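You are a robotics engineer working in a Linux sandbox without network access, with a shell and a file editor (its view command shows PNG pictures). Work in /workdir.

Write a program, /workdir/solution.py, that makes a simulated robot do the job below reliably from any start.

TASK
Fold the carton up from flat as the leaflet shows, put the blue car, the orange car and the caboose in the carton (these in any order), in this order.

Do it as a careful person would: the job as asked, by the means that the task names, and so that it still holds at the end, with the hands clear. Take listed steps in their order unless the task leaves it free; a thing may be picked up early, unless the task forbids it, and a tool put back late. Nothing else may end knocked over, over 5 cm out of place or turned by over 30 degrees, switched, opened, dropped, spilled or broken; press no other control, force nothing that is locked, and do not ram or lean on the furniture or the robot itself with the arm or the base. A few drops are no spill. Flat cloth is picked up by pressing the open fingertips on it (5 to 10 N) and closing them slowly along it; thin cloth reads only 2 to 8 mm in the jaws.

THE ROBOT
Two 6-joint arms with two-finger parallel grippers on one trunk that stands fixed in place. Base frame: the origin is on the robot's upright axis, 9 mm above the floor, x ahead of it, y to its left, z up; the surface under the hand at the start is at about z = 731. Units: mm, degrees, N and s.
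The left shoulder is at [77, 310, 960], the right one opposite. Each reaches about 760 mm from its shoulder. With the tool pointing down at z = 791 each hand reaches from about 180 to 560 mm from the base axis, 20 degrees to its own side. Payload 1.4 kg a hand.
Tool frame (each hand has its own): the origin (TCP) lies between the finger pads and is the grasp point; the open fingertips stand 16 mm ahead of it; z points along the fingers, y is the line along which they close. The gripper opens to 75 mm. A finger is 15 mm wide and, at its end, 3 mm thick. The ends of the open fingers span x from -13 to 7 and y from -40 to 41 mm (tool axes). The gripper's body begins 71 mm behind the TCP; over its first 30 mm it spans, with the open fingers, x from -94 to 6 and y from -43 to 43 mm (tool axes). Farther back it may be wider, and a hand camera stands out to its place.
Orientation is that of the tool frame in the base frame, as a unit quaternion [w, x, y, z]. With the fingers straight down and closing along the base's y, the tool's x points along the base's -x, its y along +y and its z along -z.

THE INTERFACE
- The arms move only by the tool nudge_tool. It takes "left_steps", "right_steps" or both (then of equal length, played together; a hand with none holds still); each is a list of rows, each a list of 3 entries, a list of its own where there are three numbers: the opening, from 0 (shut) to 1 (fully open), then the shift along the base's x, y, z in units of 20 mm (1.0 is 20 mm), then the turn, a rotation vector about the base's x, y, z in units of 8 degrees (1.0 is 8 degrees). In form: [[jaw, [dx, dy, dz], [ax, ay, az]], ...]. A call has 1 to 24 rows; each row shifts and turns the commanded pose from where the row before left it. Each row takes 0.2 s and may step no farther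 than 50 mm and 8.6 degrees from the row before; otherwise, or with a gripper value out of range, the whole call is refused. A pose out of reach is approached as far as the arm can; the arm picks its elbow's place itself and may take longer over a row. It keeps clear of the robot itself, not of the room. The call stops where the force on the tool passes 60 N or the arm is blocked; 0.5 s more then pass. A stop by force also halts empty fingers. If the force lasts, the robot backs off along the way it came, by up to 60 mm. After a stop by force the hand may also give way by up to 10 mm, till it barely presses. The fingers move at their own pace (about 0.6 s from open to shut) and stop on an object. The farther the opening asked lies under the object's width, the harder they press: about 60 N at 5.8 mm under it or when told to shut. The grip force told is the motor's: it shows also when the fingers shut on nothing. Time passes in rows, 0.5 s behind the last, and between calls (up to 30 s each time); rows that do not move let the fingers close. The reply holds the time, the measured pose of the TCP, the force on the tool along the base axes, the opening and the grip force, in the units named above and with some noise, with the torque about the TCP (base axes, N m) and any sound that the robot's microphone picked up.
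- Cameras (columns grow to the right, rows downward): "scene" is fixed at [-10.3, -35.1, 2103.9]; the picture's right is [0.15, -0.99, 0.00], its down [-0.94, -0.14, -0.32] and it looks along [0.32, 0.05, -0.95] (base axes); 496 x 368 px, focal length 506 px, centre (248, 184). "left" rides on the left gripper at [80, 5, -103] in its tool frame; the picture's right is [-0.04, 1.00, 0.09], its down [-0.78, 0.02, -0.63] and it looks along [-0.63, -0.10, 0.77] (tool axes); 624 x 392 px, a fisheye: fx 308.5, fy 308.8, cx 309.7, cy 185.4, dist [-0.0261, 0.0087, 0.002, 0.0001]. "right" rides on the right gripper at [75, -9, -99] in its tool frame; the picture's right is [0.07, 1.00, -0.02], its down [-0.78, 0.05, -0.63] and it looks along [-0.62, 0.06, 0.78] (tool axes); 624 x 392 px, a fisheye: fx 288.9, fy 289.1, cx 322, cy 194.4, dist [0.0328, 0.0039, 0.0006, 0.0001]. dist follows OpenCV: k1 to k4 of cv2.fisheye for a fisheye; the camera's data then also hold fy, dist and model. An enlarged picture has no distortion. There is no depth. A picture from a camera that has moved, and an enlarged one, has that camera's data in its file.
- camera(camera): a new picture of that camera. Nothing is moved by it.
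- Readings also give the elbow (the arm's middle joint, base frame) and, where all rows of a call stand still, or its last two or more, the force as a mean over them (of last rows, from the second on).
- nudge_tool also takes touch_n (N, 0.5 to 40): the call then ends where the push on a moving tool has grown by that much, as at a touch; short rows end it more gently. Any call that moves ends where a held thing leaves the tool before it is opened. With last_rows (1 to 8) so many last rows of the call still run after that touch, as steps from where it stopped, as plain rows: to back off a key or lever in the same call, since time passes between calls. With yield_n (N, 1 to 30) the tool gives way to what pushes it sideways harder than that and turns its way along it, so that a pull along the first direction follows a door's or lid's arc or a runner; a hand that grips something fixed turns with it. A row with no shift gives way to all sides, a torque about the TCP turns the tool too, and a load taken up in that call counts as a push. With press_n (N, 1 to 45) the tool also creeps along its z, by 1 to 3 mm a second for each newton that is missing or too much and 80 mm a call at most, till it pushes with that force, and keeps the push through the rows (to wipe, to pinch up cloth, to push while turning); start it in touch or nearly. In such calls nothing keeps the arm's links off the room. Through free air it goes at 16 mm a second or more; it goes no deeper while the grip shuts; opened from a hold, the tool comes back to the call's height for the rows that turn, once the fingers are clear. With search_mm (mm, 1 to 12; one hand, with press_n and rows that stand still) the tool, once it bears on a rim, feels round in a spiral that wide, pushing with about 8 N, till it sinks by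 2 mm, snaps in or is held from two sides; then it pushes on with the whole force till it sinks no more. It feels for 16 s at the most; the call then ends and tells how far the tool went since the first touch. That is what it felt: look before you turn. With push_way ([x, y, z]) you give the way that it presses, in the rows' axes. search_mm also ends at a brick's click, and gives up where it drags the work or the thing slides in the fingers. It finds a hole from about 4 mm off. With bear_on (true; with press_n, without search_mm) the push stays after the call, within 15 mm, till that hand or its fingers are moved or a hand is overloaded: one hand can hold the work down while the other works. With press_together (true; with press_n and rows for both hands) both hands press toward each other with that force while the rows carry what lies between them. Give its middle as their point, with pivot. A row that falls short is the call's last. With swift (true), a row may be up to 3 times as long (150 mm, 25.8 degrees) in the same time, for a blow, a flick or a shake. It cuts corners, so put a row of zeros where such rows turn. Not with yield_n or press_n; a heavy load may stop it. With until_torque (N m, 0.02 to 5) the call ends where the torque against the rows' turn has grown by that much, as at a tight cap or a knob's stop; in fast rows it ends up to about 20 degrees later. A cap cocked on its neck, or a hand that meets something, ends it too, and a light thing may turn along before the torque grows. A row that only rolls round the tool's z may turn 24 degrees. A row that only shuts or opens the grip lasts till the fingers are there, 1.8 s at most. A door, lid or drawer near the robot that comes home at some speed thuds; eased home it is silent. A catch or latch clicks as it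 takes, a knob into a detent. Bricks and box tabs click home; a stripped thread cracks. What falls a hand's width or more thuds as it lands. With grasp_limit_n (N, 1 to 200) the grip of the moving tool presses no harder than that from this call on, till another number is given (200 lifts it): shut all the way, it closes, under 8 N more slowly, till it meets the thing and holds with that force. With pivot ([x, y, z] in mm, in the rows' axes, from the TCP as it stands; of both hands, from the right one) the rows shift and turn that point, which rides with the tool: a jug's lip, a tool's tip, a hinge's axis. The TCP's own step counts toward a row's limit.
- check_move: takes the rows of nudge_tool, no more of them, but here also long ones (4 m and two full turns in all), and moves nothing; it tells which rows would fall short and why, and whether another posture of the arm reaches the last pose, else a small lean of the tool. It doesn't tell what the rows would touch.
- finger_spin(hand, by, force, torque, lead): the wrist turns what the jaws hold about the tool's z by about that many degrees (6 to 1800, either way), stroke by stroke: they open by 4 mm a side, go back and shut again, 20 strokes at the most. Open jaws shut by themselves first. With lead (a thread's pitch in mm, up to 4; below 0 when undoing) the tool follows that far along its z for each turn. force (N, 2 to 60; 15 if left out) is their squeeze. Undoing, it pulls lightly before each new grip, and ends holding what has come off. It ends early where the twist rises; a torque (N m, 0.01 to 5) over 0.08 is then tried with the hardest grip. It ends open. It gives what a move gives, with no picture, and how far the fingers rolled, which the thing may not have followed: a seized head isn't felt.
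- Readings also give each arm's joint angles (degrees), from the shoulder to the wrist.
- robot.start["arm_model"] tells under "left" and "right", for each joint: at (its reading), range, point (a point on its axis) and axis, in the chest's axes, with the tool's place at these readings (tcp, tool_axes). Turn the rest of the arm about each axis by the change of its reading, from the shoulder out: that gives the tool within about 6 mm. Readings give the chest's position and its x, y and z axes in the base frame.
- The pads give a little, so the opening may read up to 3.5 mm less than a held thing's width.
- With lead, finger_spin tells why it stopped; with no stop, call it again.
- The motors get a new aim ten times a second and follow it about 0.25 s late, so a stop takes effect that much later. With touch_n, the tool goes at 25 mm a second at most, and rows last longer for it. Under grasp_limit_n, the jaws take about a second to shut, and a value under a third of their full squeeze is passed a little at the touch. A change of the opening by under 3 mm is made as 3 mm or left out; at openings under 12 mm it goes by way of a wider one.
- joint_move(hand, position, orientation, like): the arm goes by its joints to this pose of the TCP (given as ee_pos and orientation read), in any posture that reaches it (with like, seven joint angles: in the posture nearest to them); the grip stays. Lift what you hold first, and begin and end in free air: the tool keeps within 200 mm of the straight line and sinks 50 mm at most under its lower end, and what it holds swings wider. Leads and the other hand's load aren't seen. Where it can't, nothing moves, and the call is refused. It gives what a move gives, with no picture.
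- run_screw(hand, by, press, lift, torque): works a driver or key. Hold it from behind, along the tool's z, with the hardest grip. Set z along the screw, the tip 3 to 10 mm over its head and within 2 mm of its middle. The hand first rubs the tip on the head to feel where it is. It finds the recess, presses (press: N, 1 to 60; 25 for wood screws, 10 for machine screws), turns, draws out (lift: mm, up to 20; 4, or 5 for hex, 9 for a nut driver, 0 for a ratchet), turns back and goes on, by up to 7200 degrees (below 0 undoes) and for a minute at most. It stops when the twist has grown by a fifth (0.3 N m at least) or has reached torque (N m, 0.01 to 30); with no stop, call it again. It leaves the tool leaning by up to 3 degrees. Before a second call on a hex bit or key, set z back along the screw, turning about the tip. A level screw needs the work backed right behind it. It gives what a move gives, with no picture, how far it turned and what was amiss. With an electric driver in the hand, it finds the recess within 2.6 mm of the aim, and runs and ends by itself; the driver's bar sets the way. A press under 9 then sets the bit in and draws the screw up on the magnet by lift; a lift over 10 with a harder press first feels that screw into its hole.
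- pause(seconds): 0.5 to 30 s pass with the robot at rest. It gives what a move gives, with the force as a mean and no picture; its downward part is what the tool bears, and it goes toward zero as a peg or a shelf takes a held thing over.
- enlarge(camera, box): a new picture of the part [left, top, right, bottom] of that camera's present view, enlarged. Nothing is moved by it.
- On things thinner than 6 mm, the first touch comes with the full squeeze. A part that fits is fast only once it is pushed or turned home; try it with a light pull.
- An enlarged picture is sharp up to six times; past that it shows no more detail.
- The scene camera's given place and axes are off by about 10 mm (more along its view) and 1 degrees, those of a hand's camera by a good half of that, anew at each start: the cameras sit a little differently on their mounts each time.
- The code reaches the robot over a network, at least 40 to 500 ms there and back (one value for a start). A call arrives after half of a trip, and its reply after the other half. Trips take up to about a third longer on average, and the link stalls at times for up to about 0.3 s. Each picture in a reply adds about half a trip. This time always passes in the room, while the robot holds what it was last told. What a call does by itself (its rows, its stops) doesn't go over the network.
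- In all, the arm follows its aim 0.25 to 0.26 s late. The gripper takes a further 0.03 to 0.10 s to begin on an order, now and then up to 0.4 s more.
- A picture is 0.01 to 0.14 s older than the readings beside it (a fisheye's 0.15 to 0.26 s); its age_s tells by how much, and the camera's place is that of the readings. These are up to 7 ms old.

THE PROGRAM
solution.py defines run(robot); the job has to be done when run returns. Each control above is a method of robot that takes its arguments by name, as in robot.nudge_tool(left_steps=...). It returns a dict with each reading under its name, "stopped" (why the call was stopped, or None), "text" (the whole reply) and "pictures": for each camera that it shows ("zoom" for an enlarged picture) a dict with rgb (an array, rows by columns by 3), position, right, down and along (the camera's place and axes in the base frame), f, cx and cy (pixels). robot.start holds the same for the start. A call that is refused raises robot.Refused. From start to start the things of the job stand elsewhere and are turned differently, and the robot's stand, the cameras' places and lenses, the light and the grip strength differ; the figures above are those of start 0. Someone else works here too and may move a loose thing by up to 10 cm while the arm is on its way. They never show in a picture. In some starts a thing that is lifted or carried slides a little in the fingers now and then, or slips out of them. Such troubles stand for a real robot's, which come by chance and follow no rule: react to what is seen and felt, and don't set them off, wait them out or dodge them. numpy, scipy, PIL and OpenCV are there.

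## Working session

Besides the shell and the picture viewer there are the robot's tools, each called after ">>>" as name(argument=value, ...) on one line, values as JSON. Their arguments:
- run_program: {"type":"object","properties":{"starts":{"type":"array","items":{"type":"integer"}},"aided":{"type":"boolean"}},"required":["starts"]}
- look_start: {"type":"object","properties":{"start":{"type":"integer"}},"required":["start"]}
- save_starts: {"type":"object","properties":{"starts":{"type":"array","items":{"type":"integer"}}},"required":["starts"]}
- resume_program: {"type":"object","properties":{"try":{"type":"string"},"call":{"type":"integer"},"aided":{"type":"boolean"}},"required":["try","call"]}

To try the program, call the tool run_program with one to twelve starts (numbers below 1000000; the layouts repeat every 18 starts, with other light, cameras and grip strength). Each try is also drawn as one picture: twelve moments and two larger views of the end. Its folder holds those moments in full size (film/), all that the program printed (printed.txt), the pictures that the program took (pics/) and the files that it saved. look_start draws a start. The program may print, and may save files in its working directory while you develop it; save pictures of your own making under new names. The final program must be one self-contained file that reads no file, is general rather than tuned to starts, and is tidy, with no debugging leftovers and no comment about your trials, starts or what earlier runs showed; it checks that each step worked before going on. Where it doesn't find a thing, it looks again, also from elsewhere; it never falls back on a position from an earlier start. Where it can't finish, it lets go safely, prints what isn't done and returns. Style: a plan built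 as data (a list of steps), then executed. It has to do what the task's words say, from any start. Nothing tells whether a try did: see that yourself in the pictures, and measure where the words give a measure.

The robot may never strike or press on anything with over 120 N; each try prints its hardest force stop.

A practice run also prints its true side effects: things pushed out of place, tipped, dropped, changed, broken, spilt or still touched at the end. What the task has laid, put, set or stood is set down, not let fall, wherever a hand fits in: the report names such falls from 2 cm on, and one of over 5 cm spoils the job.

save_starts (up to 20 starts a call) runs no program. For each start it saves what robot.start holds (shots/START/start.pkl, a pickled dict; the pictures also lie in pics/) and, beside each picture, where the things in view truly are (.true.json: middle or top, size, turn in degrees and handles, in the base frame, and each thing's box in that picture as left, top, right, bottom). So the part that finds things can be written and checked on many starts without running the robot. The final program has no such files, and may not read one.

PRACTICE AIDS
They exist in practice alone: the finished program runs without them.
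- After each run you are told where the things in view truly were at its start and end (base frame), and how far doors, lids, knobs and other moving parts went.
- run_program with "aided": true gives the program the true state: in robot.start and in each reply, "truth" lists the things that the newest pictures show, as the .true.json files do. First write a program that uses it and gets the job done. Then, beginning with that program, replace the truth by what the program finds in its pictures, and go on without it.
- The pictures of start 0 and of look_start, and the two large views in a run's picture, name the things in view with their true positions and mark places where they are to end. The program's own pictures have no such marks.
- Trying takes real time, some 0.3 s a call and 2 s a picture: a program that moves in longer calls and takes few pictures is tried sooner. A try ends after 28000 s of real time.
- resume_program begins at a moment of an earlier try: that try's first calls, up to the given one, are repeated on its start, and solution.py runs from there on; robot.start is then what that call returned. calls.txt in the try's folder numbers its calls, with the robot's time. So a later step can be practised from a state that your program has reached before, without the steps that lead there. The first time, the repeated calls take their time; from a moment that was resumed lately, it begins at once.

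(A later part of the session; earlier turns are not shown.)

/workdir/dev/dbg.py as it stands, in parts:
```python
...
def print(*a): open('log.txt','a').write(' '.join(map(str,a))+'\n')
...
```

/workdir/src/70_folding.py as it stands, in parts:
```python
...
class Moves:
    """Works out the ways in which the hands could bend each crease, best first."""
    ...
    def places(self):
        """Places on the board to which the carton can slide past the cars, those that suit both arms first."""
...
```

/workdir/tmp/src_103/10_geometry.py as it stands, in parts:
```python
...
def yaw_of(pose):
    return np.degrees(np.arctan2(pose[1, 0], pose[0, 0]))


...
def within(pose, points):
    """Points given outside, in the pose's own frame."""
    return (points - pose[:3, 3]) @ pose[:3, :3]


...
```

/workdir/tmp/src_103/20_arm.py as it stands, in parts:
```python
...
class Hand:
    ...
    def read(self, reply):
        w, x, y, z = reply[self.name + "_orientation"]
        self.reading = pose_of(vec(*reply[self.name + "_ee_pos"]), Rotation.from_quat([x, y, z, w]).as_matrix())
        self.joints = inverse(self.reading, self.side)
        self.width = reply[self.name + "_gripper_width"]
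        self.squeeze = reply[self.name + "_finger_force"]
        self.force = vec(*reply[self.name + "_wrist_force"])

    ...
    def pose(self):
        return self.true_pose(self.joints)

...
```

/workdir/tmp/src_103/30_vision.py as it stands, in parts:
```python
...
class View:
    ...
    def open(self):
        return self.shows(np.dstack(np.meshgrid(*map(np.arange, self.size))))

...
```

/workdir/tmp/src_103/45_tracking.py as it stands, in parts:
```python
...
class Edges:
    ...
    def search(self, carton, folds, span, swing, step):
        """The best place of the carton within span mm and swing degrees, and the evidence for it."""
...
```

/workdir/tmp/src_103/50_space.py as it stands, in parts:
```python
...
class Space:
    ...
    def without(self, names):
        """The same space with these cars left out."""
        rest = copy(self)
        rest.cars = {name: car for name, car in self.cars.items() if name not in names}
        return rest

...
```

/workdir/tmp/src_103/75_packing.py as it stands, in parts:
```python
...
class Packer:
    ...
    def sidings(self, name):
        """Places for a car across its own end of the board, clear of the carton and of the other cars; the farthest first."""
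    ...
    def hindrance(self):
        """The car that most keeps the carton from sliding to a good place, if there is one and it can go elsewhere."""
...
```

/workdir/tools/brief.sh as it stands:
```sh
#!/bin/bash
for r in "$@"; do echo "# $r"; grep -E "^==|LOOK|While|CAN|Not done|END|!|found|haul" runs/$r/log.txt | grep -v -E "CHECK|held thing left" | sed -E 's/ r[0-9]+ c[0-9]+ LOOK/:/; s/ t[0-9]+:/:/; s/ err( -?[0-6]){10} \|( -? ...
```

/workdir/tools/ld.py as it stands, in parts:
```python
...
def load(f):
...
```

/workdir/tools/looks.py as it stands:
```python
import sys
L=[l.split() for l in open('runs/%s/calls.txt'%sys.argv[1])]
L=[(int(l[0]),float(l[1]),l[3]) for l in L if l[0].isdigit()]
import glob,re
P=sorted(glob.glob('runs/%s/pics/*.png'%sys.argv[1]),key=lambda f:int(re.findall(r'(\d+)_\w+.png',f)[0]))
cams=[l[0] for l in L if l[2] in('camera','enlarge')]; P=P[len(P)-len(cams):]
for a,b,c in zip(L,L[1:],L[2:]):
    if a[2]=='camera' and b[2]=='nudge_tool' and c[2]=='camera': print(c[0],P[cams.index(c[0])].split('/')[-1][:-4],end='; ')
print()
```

```bash
cd /workdir
sed -i "s/G\['tag'\]='car'; lc(n); G\['tag'\]=tag; print(spy.n,'located',carerr(n,space.cars\[n\]))/G['tag']='car'; c=lc(n); G['tag']=tag; print(spy.n,'located',carerr(n,space.cars[n])); return c/" dev/dbg.py; grep -n "return c" dev/dbg.py | cut -c1-80; grep -n "def is_rolled" -A4 src/*.py; grep -n "ROLLED" src/*.py | head; sed -n '/def clamps/,/^class Folder/p' src/70_folding.py; sed -n '1,/^class Mover/p' src/50_space.py; cat tools/ld.py; ls runs/108_start148/state_* | sort -V | tr '\n' ' ' | sed 's/runs.108_start148.state_//g'
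```

```text
74:        tag=G.get('tag'); G['tag']='car'; c=lc(n); G['tag']=tag; print(spy.n,
src/40_carton.py:117:def is_rolled(inner, folds):
src/40_carton.py-118-    return folds[inner] > ROLLED and folds[side_flap(inner)[0]] > 70
src/40_carton.py-119-
src/40_carton.py-120-
src/40_carton.py-121-def facing(panel):
src/40_carton.py:8:UPRIGHT, CURLED, ROLLED = 87.0, 60.0, 160.0
src/40_carton.py:118:    return folds[inner] > ROLLED and folds[side_flap(inner)[0]] > 70
src/45_tracking.py:4:ROLLED_IN = np.array([panel.kind in ("floor", "ear", "inner") for panel in PANELS])[RIMS.panel]
src/45_tracking.py:41:            likely &= ~(ROLLED_IN & (RIMS.point[:, 1] * inner.y > 0))
src/45_tracking.py:139:                return found - due / 2 - min(norm(angles - expected) / 8, 8 if expected[-1] > ROLLED else 2)
    def clamps(self, hand, walls, moving=()):
        """The fingers close round one of the walls, which sets it upright, and press the floor down at its foot."""
        ranked, yielding = [], [panel for inner in INNERS if self.space.folds[inner] < CURLED for panel in side_flap(inner)]
        for wall in walls:
            frame, start, options = self.space.carton @ facing(wall), min(self.space.folds[wall], UPRIGHT), []
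            stages = [(30 * cos(start), z, 68) for z in (80, 11)]
            stages += [(36 * cos(angle), 11 + 50 * (sin(angle) - sin(start)), 5 + 56 * cos(angle))
                       for angle in np.linspace(start, 90, 4)] + [(0, 12, 5), (0, CARD, 5)]
            for y, yaw, lean in product(range(-75, 76, 15), (90, -90), range(-40, 41, 10)):
                rotation = across_crease(yaw, lean)
                ways = [way(frame, vec(-WALL_HINGE - out, y, z), rotation, jaw, pad(rotation, 0, 1)) for out, z, jaw in stages]
                options.append(Option(abs(lean) / 2 + abs(y) / 20, hand, ways + [pushing(ways[-1], TIP, -22 * Z)], wall))
            ranked += self.space.rank(options, self.in_the_way(moving, [wall] + yielding), enough=10)
        return ranked

    def haul(self, place, grips):
        """The best of the grips on a wall that can take the carton to the place."""
        options = []
        for grip in grips:
            held = np.linalg.inv(self.space.carton) @ shifted(grip.ways[-3], 5 * Z).pose
            path = [Way(pose @ held, 0) for pose in poses_between(self.space.carton, place, 5)]
            free = path[-1]._replace(jaw=grip.ways[0].jaw)
            options.append(Option(grip.cost, grip.hand, path + [free, shifted(free, 65 * Z)], grip))
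        return best(self.space.rank(options))

    def places(self):
        """Places on the board to which the carton can slide past the cars, those that suit both arms first."""
        space, options = self.space, []
        rim, corners, outside = rim_points(space.folds, space.folds), flat_corners(FLOOR), space.without(space.packed()).cars
        flaps = [inner.y * y for inner in INNERS for y in (200, 225) if not is_rolled(inner, space.folds)]
        rim = np.vstack([rim, *product((-40, 0, 40), flaps, [CARD])])

        def room(pose):
            return np.min([beside(car, carry(pose, rim)) for car in outside.values()], initial=60)

        least = min(room(space.carton) - 2, 12)
        for x, y, yaw in product(range(-60, 61, 15), range(-160, 161, 20), range(-24, 25, 6)):
            pose = level_pose(*carry(space.board, vec(x, y, 0))[:2], space.carton[2, 3], yaw)
            on_board = np.abs(within(space.board, carry(pose, corners))[:, 0]).max() < BOARD_HALF[0]
            if on_board and within(space.board, carry(pose, rim))[:, 0].max() < 180 and room(pose) > least:
                if min(map(room, poses_between(space.carton, pose, 7))) > least:
                    options.append(Option(awkwardness(pose) + (60 - room(pose)) / 8, None, None, pose))
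        return sorted(options, key=cost_of)

    def effort(self, plan, panel):
        try:
            return plan(panel)[0].cost
        except NoRoom:
            return np.inf

    def better_place(self, plan, panel, effort):
        """The haul to a place where the panel is clearly easier to fold, or None."""
        space, here, hauls = self.space, self.space.carton, []
        grips = sorted((grip for hand in self.rig.hands for grip in self.clamps(hand, space.handles())), key=cost_of)[:80]
        places, place = self.places() if grips else [], here
        for _ in range(16):
            places = [other for other in places if norm(change_between(place, other.choice) * (1, 1, 0, 0, 0, 3)) > 30]
            if not places or (hauls and best(hauls).cost < EASY - 8):
                break
            place = places[0].choice
            try:
                haul = self.haul(place, grips)
            except NoRoom:
                continue
            space.move_carton(place)
            hauls.append(haul._replace(cost=self.effort(plan, panel) + awkwardness(place) - awkwardness(here)))
            space.move_carton(here)
        return best(hauls) if hauls and best(hauls).cost < effort - 8 else None

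    def with_pin(self, options, moving):
        return self.team(options, partial(self.pins, moving=moving))

    def team(self, options, *kinds):
        """The best of the options that leaves the other hand room for a hold of each kind, and those holds."""
        holds, teams = {}, []
        for work in options[:60]:
            if teams and work.cost > best(teams).cost - 5 * len(kinds):
                break
            if work.hand not in holds:
                holds[work.hand] = [kind(self.rig.other(work.hand)) for kind in kinds]
            chosen = [partner(work, own) for own in holds[work.hand]]
            if all(chosen):
                teams.append(Option(work.cost + sum(map(cost_of, chosen)), None, None, (work, *chosen)))
        return best(teams).choice


def partner(work, holds):
    """The hold that best keeps out of the working arm's way and keeps the carton from spinning."""
    if not holds:
        return None
    places, forces = np.array([(w.pose[:3, 3], w.wrench[:3]) for w in work.ways]).swapaxes(0, 1)
    levers = places - np.array([hold.ways[-1].pose[None, :3, 3] for hold in holds])
    costs = np.abs(np.cross(levers, forces)[..., 2]).max(1) / 50 + list(map(cost_of, holds))
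    balls, fitting = swept(work.hand, work.ways[::-2]), []
    for batch in np.array_split(np.argsort(costs), len(holds) // 30 + 1):
        if fitting and best(fitting).cost < costs[batch[0]]:
            break
        held = swept(holds[0].hand, [holds[k].ways[end] for k in batch for end in (0, -1)])
        gaps = ball_gaps(held, balls).reshape(len(batch), -1).min(1)
        fitting += [holds[k]._replace(cost=costs[k] + max(0, 12 - gap)) for k, gap in zip(batch, gaps) if gap > 0]
    return min(fitting, key=cost_of, default=None)


class Folder:
# ---------------------------------------------------------------- room to move

FINGER_COUNT = 2 * len(FINGER_BALLS)
HAND_COUNT = FINGER_COUNT + len(HAND_BALLS)
HEADROOM = 65.0
# So many of the margins concern only the robot itself, which has the last word on them.
OWN_MARGINS = 8


class Space:
    """What is known of the things on the table, and how much room they leave the arms."""

    def __init__(self, carton, board):
        self.carton, self.board = carton, board
        self.folds = {panel: 0.0 for panel in WALLS + EARS + OUTERS + INNERS}
        self.cars = {}
        self.random, self.restlessness = np.random.default_rng(0), 0.0

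    def without(self, names):
        """The same space with these cars left out."""
        rest = copy(self)
        rest.cars = {name: car for name, car in self.cars.items() if name not in names}
        return rest

    def packed(self):
        """The names of the cars that lie within the carton's walls."""
        return [name for name, car in self.cars.items() if (np.abs(within(self.carton, car.pose[:3, 3])[:2]) < INSIDE).all()]

    def handles(self):
        """The walls that stand high enough to take the carton by."""
        return [wall for wall in WALLS if self.folds[wall] > 45]

    def move_carton(self, pose):
        """The carton now lies at this pose, and what is in it has gone along."""
        change = pose @ np.linalg.inv(self.carton)
        self.cars.update({name: self.cars[name]._replace(pose=change @ self.cars[name].pose) for name in self.packed()})
        self.carton = pose

    def card(self):
        """Points on the rims of all panels."""
        return carry(self.carton, rim_points(PANELS, self.folds))

    def standing(self, without=()):
        """Points on the rims of the panels that have left the mat."""
        points = rim_points([panel for panel in self.folds if panel not in without], self.folds)
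        return carry(self.carton, points[points[:, 2] > 20])

    def margins(self, hand, ways, card=()):
        """The mm left before a joint's end, the robot's body, the room, each car (halved) and the card, at each waypoint."""
        jaws = [w.jaw for w in ways]
        gaps = []
        for posture in hand.postures(ways)[1:]:
            centres, radii = arm_balls(posture, jaws, hand.side)
            gaps.append(np.degrees(np.minimum(posture - JOINT_LOW, JOINT_HIGH - posture)) * (3, 3, 1, 3, 3, 3))
            gaps += [box_distance(centres, *box) - radii for box in (BEAM, TRUNK)]
        for side in (1, -1):
            gaps.append((norm(centres - SHOULDER * (1, side, 1)) - radii - 75)[:, :HAND_COUNT + 2])
        gaps = [gap - hand.wariness for gap in gaps]
        x, y, z = np.moveaxis(within(self.board, centres), -1, 0)
        leaflet = np.maximum(np.maximum((178 - x) * cos(30) + z * sin(30), z - 285), np.abs(y) - 270)
        gaps += [leaflet - radii, 545 - np.abs(y) - radii, (z - radii - 5)[:, FINGER_COUNT:]]
        for car in self.cars.values():
            gaps.append((box_distance(within(car.pose, centres), -car.size / 2, car.size / 2) - radii) / 2)
        if len(card):
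            nearest = cdist(centres[:, :HAND_COUNT].reshape(-1, 3), card).min(1)
            gaps.append(nearest.reshape(len(ways), -1) - radii[:HAND_COUNT])
        return np.array([gap.min(1) for gap in gaps])

    def rank(self, options, card=(), enough=15.0):
        """The options that have room, best first: their cost grows as the room gets tight."""
        ranked = []
        for hand in {option.hand for option in options}:
            own = [option for option in options if option.hand is hand]
            margins = self.margins(hand, [w for option in own for w in option.ways], card).min(0)
            least = np.minimum.reduceat(margins, np.cumsum([0] + [len(option.ways) for option in own[:-1]]))
            extras = 40 * np.maximum(0, 1 - least / enough)**2 + self.random.uniform(0, self.restlessness, len(own))
            ranked += [option._replace(cost=option.cost + extra) for option, extra, room in zip(own, extras, least) if room > 0]
        return sorted(ranked, key=lambda option: option.cost)

    def rests(self, hand, balls=None):
        """Places to wait on the hand's own side, clear of the given balls; best first."""
        rests = [Option(abs(y - 340) / 10 + abs(x - 290) / 10, hand, [Way(pose_of(vec(x, hand.side * y, 950), downward()), hand.jaw)])
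                 for x, y in product((230, 290, 340), range(180, 501, 40))]
        return [rest for rest in self.rank(rests) if balls is None or gap_between(swept(hand, rest.ways), balls) > 25]

    def raised(self, hand, low):
        """Waypoints at travelling height over the given one, drawn aside as far as the reach needs; best first."""
        top = max([self.board[2, 3] + 60, *self.standing()[:, 2]])
        rise = max(0.0, top + HEADROOM + 30 * bool(hand.load) - low.pose[2, 3])
        inward = unit((SHOULDER * (1, hand.side, 1) - low.pose[:3, 3]) * (1, 1, 0))
        options = []
        for pull, away, tip in product((0, 20, -20, 45, -45, 80, 120), (0, 50), (0, 10, 20, 35)):
            shift = rise * Z + pull * inward + away * hand.side * Y
            pose = nudged(low.pose, np.r_[shift, tip * np.cross(Z, inward)])
            options.append(Option(abs(pull) / 2 + away / 6 + tip, hand, [Way(pose, low.jaw)]))
        return [option.ways[0] for option in self.rank(options)]


# One way of doing a thing: what speaks against it, who does it, its waypoints, and what else was chosen.
Option = namedtuple("Option", "cost hand ways choice", defaults=[None])
NO_EFFORT = Option(0, None, None)


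def cost_of(option):
    return option.cost


def best(options):
    if not options:
        raise NoRoom("the hands have no room for it")
    return min(options, key=cost_of)


def swept(hand, ways):
    """Balls that fill the arm at these waypoints, where it is commanded to be and where it is."""
    centres, radii = arm_balls(np.vstack(hand.postures(ways)[1:]), [w.jaw for w in ways] * 2, hand.side)
    return centres.reshape(2, -1, 3), np.tile(radii + hand.wariness / 2, len(ways))


def ball_gaps(first, second):
    """The room to spare between each ball of one arm and the other arm."""
    return np.min([(cdist(a, b) - second[1]).min(1) for a, b in zip(first[0], second[0])], 0) - first[1] - 12


def gap_between(first, second):
    return ball_gaps(first, second).min()


def joint_path(hand, first, last):
    """Waypoints along the straight line between two postures."""
    ends = hand.solve([first, last])[0]
    count = int(np.degrees(np.abs(ends[1] - ends[0]).max()) / 12) + 2
    return [Way(hand.true_pose(joints), last.jaw) for joints in np.linspace(*ends, count)[1:-1]] + [last]


def line_path(first, last):
    count = int(norm(last.pose[:3, 3] - first.pose[:3, 3]) / 35) + 2
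    return [Way(pose, last.jaw) for pose in poses_between(first.pose, last.pose, count)[1:]]


class Mover:
# offline job from a saved state:  exec(open('tools/ld.py').read()); job=load('runs/X/state_N.pkl')
import pickle,sys,numpy as np,glob,re
exec(''.join(open(f).read() for f in sorted(glob.glob('/workdir/src/*.py'))))
np.set_printoptions(suppress=True,precision=0,linewidth=200)
def load(f):
    s=pickle.load(open(f,'rb')); st=pickle.load(open('/workdir/shots/0/start.pkl','rb'))
    class R:
        start=st; Refused=KeyError
        def camera(self,camera): return st
    job=Job(R()); space=job.space
    space.carton,space.board=s['carton'],s['board']; space.folds={Panel(*k):v for k,v in s['folds'].items()}; space.cars={k:Car(*v) for k,v in s['cars'].items()}
    for h,v in zip(job.rig.hands,s['hands']): h.errors,h.command,h.jaw=v; h.reading=h.command; h.joints=inverse(h.reading,h.side); h.goal=h.here
    job.saved=s
    return job
76.pkl 107.pkl 128.pkl 150.pkl 180.pkl 197.pkl 218.pkl 241.pkl 265.pkl 290.pkl 315.pkl 338.pkl 368.pkl 375.pkl 392.pkl 399.pkl 430.pkl 437.pkl 454.pkl 481.pkl 511.pkl 518.pkl 548.pkl 555.pkl 585.pkl 592.pkl 622.pkl 629.pkl 660.pkl 667.pkl 698.pkl 705.pkl 736.pkl 743.pkl 
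```

```bash
cd /workdir && export OMP_NUM_THREADS=1; W=120 tools/brief.sh 108_start148 | head -6; cat > tmp/q.py <<'E'
exec(open('tools/ld.py').read())
import time
for n in (338,481):
    job=load('runs/108_start148/state_%d.pkl'%n); sp=job.space; mv=job.folder.moves; pk=job.packer
    print(n,'board',sp.board[:3,3],yaw_of(sp.board).round(),'carton',sp.carton[:2,3],yaw_of(sp.carton).round(),'in board',within(sp.board,sp.carton[:3,3]))
    for k,c in sp.cars.items():
        print('  ',k,within(sp.board,c.pose[:3,3]),round(yaw_of(c.pose)-yaw_of(sp.board)),'sidings',[tuple(within(sp.board,p[:3,3])[:2].round().astype(int).tolist()) for p in pk.sidings(k)[::2]])
    for names in ([],['blue car'],['orange car'],['caboose'],['blue car','orange car']):
        P=Moves(job.rig,sp.without(names)).places(); print('  without',names,len(P),[(round(p.cost),p.choice[:2,3].round().tolist(),round(yaw_of(p.choice))) for p in P[:2]])
    print('  hindrance',pk.hindrance())
E
python3 tmp/q.py; python3 tools/looks.py 108_start101 | tr ';' '\n' | tail -7 | tr '\n' ';'; sed -n '636,656p' runs/108_start101/calls.txt | awk '{printf "%s %s %s; ", $1,$2,substr($4,1,3)}'; ls runs/108_start101/pics/*.png | sort -V | tail -24 | sed 's/.*\///' | tr '\n' ' '
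```

```text
# 108_start148
76 found bl or ca
== blue car 107:
w54 w57 w10 == wall -1 0 inf haul l(323, 186, 748, -65) 197: 0 71 0 -3 0 -3
218: 7 71 0 -3 0 -3 0 0 0 0 err 1 0 91 0 0 0 0 -1 3 1 |
w27 w22 == ear -1 -1 13 290: 58 71 -2 -3 83 -3 0 0 0 0 err 0 0 8 0 0 0 0 -1 2 1 |
338 board [258. 179. 740.] 31.0 carton [323. 186.] 25.0 in board [ 60. -27.   0.]
   orange car [ -72. -393.   19.] -199 sidings [(-90, -440), (0, -440), (90, -440), (115, -440), (90, -370)]
   caboose [104. 288.  25.] -1 sidings [(-90, 440), (0, 440), (90, 440), (115, 440), (90, 370)]
   blue car [   7. -308.   23.] 0 sidings [(115, -440), (0, -315), (90, -315)]
  without [] 62 [(31, [255.0, 154.0], 0), (32, [268.0, 162.0], 6)]
  without ['blue car'] 169 [(21, [321.0, 100.0], 12), (21, [332.0, 83.0], 12)]
  without ['orange car'] 62 [(31, [255.0, 154.0], 0), (32, [268.0, 162.0], 6)]
  without ['caboose'] 220 [(31, [245.0, 171.0], 0), (31, [255.0, 154.0], 0)]
  without ['blue car', 'orange car'] 216 [(11, [326.0, 33.0], 0), (12, [339.0, 41.0], 6)]
  hindrance blue car
481 board [258. 179. 740.] 31.0 carton [286. 185.] 19.0 in board [28. -9.  0.]
   orange car [ -74. -390.   19.] -199 sidings [(-90, -440), (0, -440), (90, -440), (115, -440)]
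   caboose [109. 290.  20.] -1 sidings [(-90, 440), (0, 440), (90, 440), (115, 440), (90, 370)]
   blue car [   5. -314.   23.] 0 sidings [(115, -440), (0, -315), (90, -315)]
  without [] 76 [(30, [255.0, 154.0], 0), (30, [265.0, 137.0], 0)]
  without ['blue car'] 182 [(19, [334.0, 108.0], 12), (19, [344.0, 91.0], 12)]
  without ['orange car'] 76 [(30, [255.0, 154.0], 0), (30, [265.0, 137.0], 0)]
  without ['caboose'] 248 [(30, [245.0, 171.0], 0), (30, [255.0, 154.0], 0)]
  without ['blue car', 'orange car'] 236 [(11, [326.0, 33.0], 0), (11, [365.0, 56.0], 12)]
  hindrance blue car
 579 630_right; 617 669_right; 654 707_right; 661 715_right; 704 759_right; 711 766_right; ;636 1393.5 nud; 637 1395.7 nud; 638 1395.8 che; 639 1400.4 nud; 640 1401.5 nud; 641 1401.6 cam; 642 1402.8 nud; 643 1405.6 nud; 644 1407.2 nud; 645 1411.5 nud; 646 1411.8 che; 647 1415.8 nud; 648 1415.9 che; 649 1419.3 nud; 650 1419.5 che; 651 1421.3 nud; 652 1421.4 cam; 653 1422.6 nud; 654 1422.7 cam; 655 1439.1 che; 656 1440.1 nud; 645_right.png 654_right.png 667_left.png 669_right.png 674_right.png 678_right.png 684_right.png 694_right.png 705_left.png 707_right.png 713_left.png 715_right.png 719_right.png 725_right.png 729_left.png 733_left.png 739_left.png 747_left.png 756_left.png 759_right.png 764_left.png 766_right.png 770_right.png 776_right.png 
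```

```bash
cd /workdir; sed -n '118,197p' src/45_tracking.py; python3 - <<'E'
import glob,re
n=0
for f in sorted(glob.glob('runs/09[1-9]_*/log.txt')+glob.glob('runs/10*/log.txt')+glob.glob('runs/08*/log.txt')):
    for l in open(f):
        m=re.search(r'^(\d+) .*LOOK ([-\d ]+) err ([-\d ]+) \|',l)
        if not m: continue
        t=list(map(int,m[2].split())); e=list(map(int,m[3].split()))
        for o,i in((6,8),(7,9)):
            n+=1
            tr=t[o]>70 and t[i]>160; mo,mi=t[o]+e[o],t[i]+e[i]; mr=mo>70 and mi>160
            if tr!=mr or (not tr and (mo>70 or t[o]>66)): print(f[5:-8],m[1],(t[o],t[i]),(mo,mi),end=' | ')
print(n)
E
grep -n "^OUTERS\|^INNERS\|^WALLS\|^EARS" src/40_carton.py; cat tools/views.py
```

```text
    def evidence(self):
        found, due = self.tally(self.folds, 2)
        return found - due / 2

    def place(self, wide):
        self.set_slips(0 * self.slips)
        if wide:
            self.carton = max((picture.search(self.carton, self.folds, 128, 40, 8) for picture in self.pictures), key=first_of)[1]
        places = [picture.search(self.carton, self.folds, 21, 6, 3)[1] for picture in self.pictures]
        self.carton = nudged(places[0], np.mean([change_between(places[0], place) for place in places], 0))
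        self.set_slips(np.array([change_between(tool, self.carton @ np.linalg.inv(place) @ tool)
                                 for tool, place in zip(self.tools, places)]))

    def scan(self, panels):
        """Tries all angles of these creases, coarsely and then finely."""
        expected = vec(*[self.folds[panel] for panel in panels])

        def ranked(choices, sigma):
            def score(angles):
                found, due = self.tally({**self.folds, **dict(zip(panels, angles))}, sigma)
                return found - due / 2 - min(norm(angles - expected) / 8, 8 if expected[-1] > ROLLED else 2)
            return sorted(choices, key=score, reverse=True)

        choices = vec(*product(*[FOLD_RANGES[panel.kind] for panel in panels]))
        if len(panels) > 1:
            at_rest = (choices[:, 0] > 70) | (choices[:, 1] < 135)
            choices = choices[at_rest & (norm(choices - expected) < (25 if self.share(panels) > 0.8 else np.inf))]
        if panels[0] in WALLS and self.held_square():
            choices = choices[choices[:, 0] > 70]
        coarse = ranked(choices, 5)[:2]
        steps = vec(*product((0, -2, 2, -4, 4), repeat=len(panels)))
        self.folds.update(zip(panels, ranked(np.vstack([angles + steps for angles in [expected, *coarse]]), 2.5)[0]))

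    def refine(self, reaches, leeway):
        """Fits the carton's place and folds (known to about leeway mm and degrees) and the hands' slips to the edges."""
        self.folds.update(self.held_square())
        start, angles = self.carton, vec(*self.folds.values())
        play = [0.3 if panel in self.held_square() else leeway for panel in self.folds]
        spread = np.r_[leeway, leeway, leeway / 3, play, np.tile((4, 4, 3, 0.7, 0.7, 0.7), len(self.pictures))]
        values = np.r_[np.zeros(3 + len(angles)), self.slips.ravel()]

        def adopt(trial):
            self.carton = start @ level_pose(*trial[:2], 0, trial[2])
            self.folds = dict(zip(self.folds, angles + trial[3:3 + len(angles)]))
            self.set_slips(trial[3 + len(angles):].reshape(-1, 6))
            return self.carton @ panel_poses(self.folds)

        def misses(trial):
            poses = adopt(trial)
            return np.concatenate([((view.project(folded(rims, poses)[0]) - found) * normals).sum(1)
                                   for view, rims, found, normals in pairs])

        for reach in reaches:
            pairs, poses = [], adopt(values)
            for picture in self.pictures:
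                view, rims = picture.view, picture.expected(self.carton, self.folds)[0]
                found, normals, good = snap_to_edges(view, picture.image, *folded(rims, poses)[:2], view.pose, reach)
                pairs.append((view, rims[good], found[good], normals[good]))
            values = robust_fit(misses, values, spread, max(0.7, reach / 3))
        adopt(values)

    def held_square(self):
        """The creases that the rolled side walls hold at their final angles."""
        rolled = [inner for inner in INNERS if is_rolled(inner, self.folds)]
        panels = sum(map(whole_side, rolled), WALLS if len(rolled) == 2 else [])
        return {panel: 179.0 if panel in INNERS else 89.5 for panel in panels}

    def measure(self, wide):
        self.place(wide)
        self.refine((8, 4), 5)
        for _ in range(3):
            before = dict(self.folds)
            for panels in [[panel] for panel in WALLS + EARS if panel not in self.held_square()] + list(map(side_flap, OUTERS)):
                self.scan(panels)
            self.refine((6, 3, 2), 10)
            if max(abs(self.folds[panel] - before[panel]) for panel in before) < 8:
                break


082_start21 428 (90, 72) (90, 74) | 082_start21 442 (90, 72) (90, 74) | 082_start23 467 (90, 38) (90, 37) | 082_start23 482 (90, 38) (90, 38) | 082_start25 457 (90, 39) (90, 37) | 082_start30 393 (90, 39) (90, 37) | 082_start32 462 (90, 39) (90, 43) | 082_start32 478 (90, 39) (90, 39) | 082_start34 490 (90, 41) (90, 42) | 082_start34 505 (90, 41) (90, 42) | 091_start37 462 (90, 106) (90, 107) | 091_start37 479 (90, 106) (90, 106) | 091_start50 511 (90, 74) (90, 74) | 091_start50 526 (90, 74) (90, 72) | 091_start50 558 (90, 179) (90, 104) | 091_start50 590 (90, 182) (90, 124) | 091_start50 624 (90, 181) (90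, 125) | 091_start50 640 (90, 181) (90, 126) | 091_start50 654 (90, 181) (90, 126) | 091_start51 442 (90, 38) (90, 40) | 091_start51 460 (90, 38) (90, 37) | 091_start53 544 (90, 40) (90, 44) | 095_start39 619 (90, 100) (90, 94) | 095_start39 635 (90, 100) (90, 91) | 097_start38 610 (90, 106) (90, 107) | 097_start38 627 (90, 106) (90, 107) | 097_start42 577 (90, 36) (90, 35) | 097_start42 593 (90, 36) (90, 36) | 097_start45 633 (90, 105) (90, 102) | 097_start45 651 (90, 105) (90, 105) | 097_start47 452 (90, 46) (90, 47) | 097_start47 475 (90, 46) (90, 46) | 097_start58 718 (90, 35) (90, 33) | 097_start68 486 (90, 43) (90, 42) | 097_start68 503 (90, 43) (90, 42) | 098_start45 497 (90, 35) (90, 34) | 098_start45 513 (90, 35) (90, 37) | 099_start36 435 (90, 43) (90, 43) | 099_start36 467 (90, 43) (90, 47) | 099_start36 484 (90, 43) (90, 40) | 099_start41 585 (90, 37) (90, 36) | 099_start41 601 (90, 37) (90, 36) | 099_start43 457 (90, 37) (90, 35) | 099_start43 475 (90, 37) (90, 35) | 099_start44 462 (90, 44) (90, 47) | 099_start44 478 (90, 44) (90, 43) | 099_start49 539 (90, 105) (90, 104) | 099_start49 556 (90, 105) (90, 106) | 099_start52 468 (90, 36) (90, 37) | 099_start52 484 (90, 36) (90, 36) | 099_start52 501 (90, 36) (90, 41) | 099_start76 609 (90, 43) (90, 45) | 099_start76 625 (90, 43) (90, 42) | 099_start76 642 (90, 43) (90, 42) | 102_start49 462 (90, 36) (90, 38) | 102_start49 478 (90, 36) (90, 39) | 108_start101 451 (90, 37) (90, 39) | 108_start101 491 (90, 116) (90, 122) | 108_start101 515 (90, 116) (90, 121) | 108_start112 521 (90, 49) (90, 52) | 108_start112 537 (90, 49) (90, 52) | 108_start115 475 (90, 41) (90, 41) | 108_start115 507 (90, 179) (90, 137) | 108_start115 525 (90, 179) (90, 135) | 108_start130 535 (90, 51) (90, 50) | 108_start130 553 (90, 51) (90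, 50) | 108_start133 455 (90, 38) (90, 37) | 108_start133 471 (90, 38) (90, 44) | 1592
16:WALLS = [Panel("wall", x, 0) for x in (-1, 1)]
17:EARS = [Panel("ear", x, y) for y in (1, -1) for x in (-1, 1)]
18:OUTERS = [Panel("outer", 0, y) for y in (-1, 1)]
19:INNERS = [Panel("inner", 0, y) for y in (1, -1)]
# rebuilds rig/space/views from saved view_N.pkl
exec(open('tools/env.py').read())
def tfolds(T):
    g=lambda n:T.get('carton '+n,{}).get('now',0); S={1:'left ',-1:'right '}; F={-1:'front ',1:'back '}
    f={p:g(F[p.x]+'wall') for p in WALLS}; f.update({p:g(S[p.y]+F[p.x]+'ear') for p in EARS}); f.update({p:g(S[p.y]+'outer wall') for p in OUTERS})
    f.update({p:g(S[p.y]+'wall top')+g(S[p.y]+'inner wall') for p in INNERS}); return f
_st=start(0)
def load(files):
    ds=[pickle.load(open(f,'rb')) for f in files]; d=ds[-1]
    class R:
        start=_st
        def camera(s,camera): return {'pictures':{camera:s.pic}}
        def enlarge(s,**k): return {'pictures':{'zoom':s.pic}}
    r=R(); rig=Rig(r); rig.scene_correction=d.get('scene',np.eye(4)); views=[]
    for e in ds:
        if e['cam']=='scene' and len(ds)==3: continue
        for h,(err,reading,w,j) in zip(rig.hands,e['hands']):
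            h.errors,h.reading,h.width,h.jaw=err.copy(),reading,w,j; h.joints=inverse(reading,h.side)
        for h,c,l in zip(rig.hands,e.get('casts',()),e.get('loads',())): h.cast=c; h.load=l and Car(*l)
        r.pic=e['pic']; views.append(rig.scene_view() if e['cam']=='scene' else rig.hand_view(rig.left if e['cam']=='left' else rig.right))
    space=Space(d['carton'],d['board']); space.folds={Panel(*k):v for k,v in d['folds'].items()}
    true=d['shift']@tpose(d['T']['carton']); true[2,3]=space.carton[2,3]
    space.cars={k:Car(*v) for k,v in d.get('cars',{}).items()}
    if 'casts' not in d:
        for v in views: v.take_white(carry(true,vec(*product(range(-70,71,10),range(-90,91,10),[CARD]))))
    return rig,space,views,true,tfolds(d['T']),d
def groups(run):
    fs=sorted(glob.glob(run+'/view_*.pkl')); out=[]; cur=[]
    for f in fs:
        d=pickle.load(open(f,'rb'))
        if d.get('tag')=='look':
            cur.append(f)
            if d['cam']==('scene' if run.split('/')[1]<'061' else 'right'): out.append(cur); cur=[]
        elif d['cam']!='scene' and d['pic'].get('model')=='fisheye': out.append([f])
    return out
def mont(ims,cols,path='tmp/m.png',h=392,w=624):
    o=[]
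    for im in ims:
        im=np.clip(im,0,255).astype(np.uint8)
        if im.ndim==2: im=np.dstack([im]*3)
        k=min(h/im.shape[0],w/im.shape[1]); im=cv2.resize(im,None,fx=k,fy=k,interpolation=cv2.INTER_AREA) if k!=1 else im
        c=np.zeros((h,w,3),np.uint8); c[:im.shape[0],:im.shape[1]]=im[:h,:w]; o.append(c)
    o+=[o[0]*0]*(-len(o)%cols)
    cv2.imwrite(path,np.vstack([np.hstack(o[i:i+cols]) for i in range(0,len(o),cols)])[...,::-1])
def draw(m):
    out=[]
    for p in m.pictures:
        im=np.ascontiguousarray(p.view.rgb*(1-.4*p.view.hidden[...,None])).astype(np.uint8); poses=m.folds
        rims,pts,n=p.expected(m.carton,poses); f=p.nearness(carry(m.carton,pts),n,2)
        for u,q in zip(p.view.project(carry(m.carton,pts)),f):
            if np.isfinite(q): cv2.circle(im,tuple(np.round(u*16).astype(int).tolist()),20,(0,80,255) if q>.5 else (255,0,0),-1,cv2.LINE_AA,4)
        out.append(im)
    return out
def I(v): return ' '.join('%d'%round(x) for x in v)
```

```bash
cd /workdir && python3 - <<'E'
import glob,re
n=0
for f in sorted(glob.glob('runs/09[1-9]_*/log.txt')+glob.glob('runs/10*/log.txt')+glob.glob('runs/0[78]*/log.txt')):
    for l in open(f):
        m=re.search(r'^(\d+) .*LOOK ([-\d ]+) err ([-\d ]+) \|',l)
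        if not m: continue
        t=list(map(int,m[2].split())); e=list(map(int,m[3].split()))
        for o,i in((6,9),(7,8)):
            n+=1
            tr=t[o]>70 and t[i]>160; mo,mi=t[o]+e[o],t[i]+e[i]; mr=mo>70 and mi>160
            if tr!=mr or (not tr and (mo>72 or t[o]>72)): print(f[5:-8].replace('start',''),m[1],(t[o],t[i]),(mo,mi),end=' | ')
print(n)
E
grep -n "FOLD_RANGES =" -A2 src/45_tracking.py
```

```text
077_21 561 (51, 51) (75, 128) | 077_23 480 (25, 80) (90, 179) | 097_58 718 (90, 179) (90, 66) | 108_115 507 (90, 179) (88, 137) | 108_115 525 (90, 179) (89, 135) | 2148
5:FOLD_RANGES = {"wall": range(0, 97, 3), "ear": range(-12, 112, 4), "outer": range(0, 94, 6), "inner": range(0, 181, 6)}
6-
7-
```

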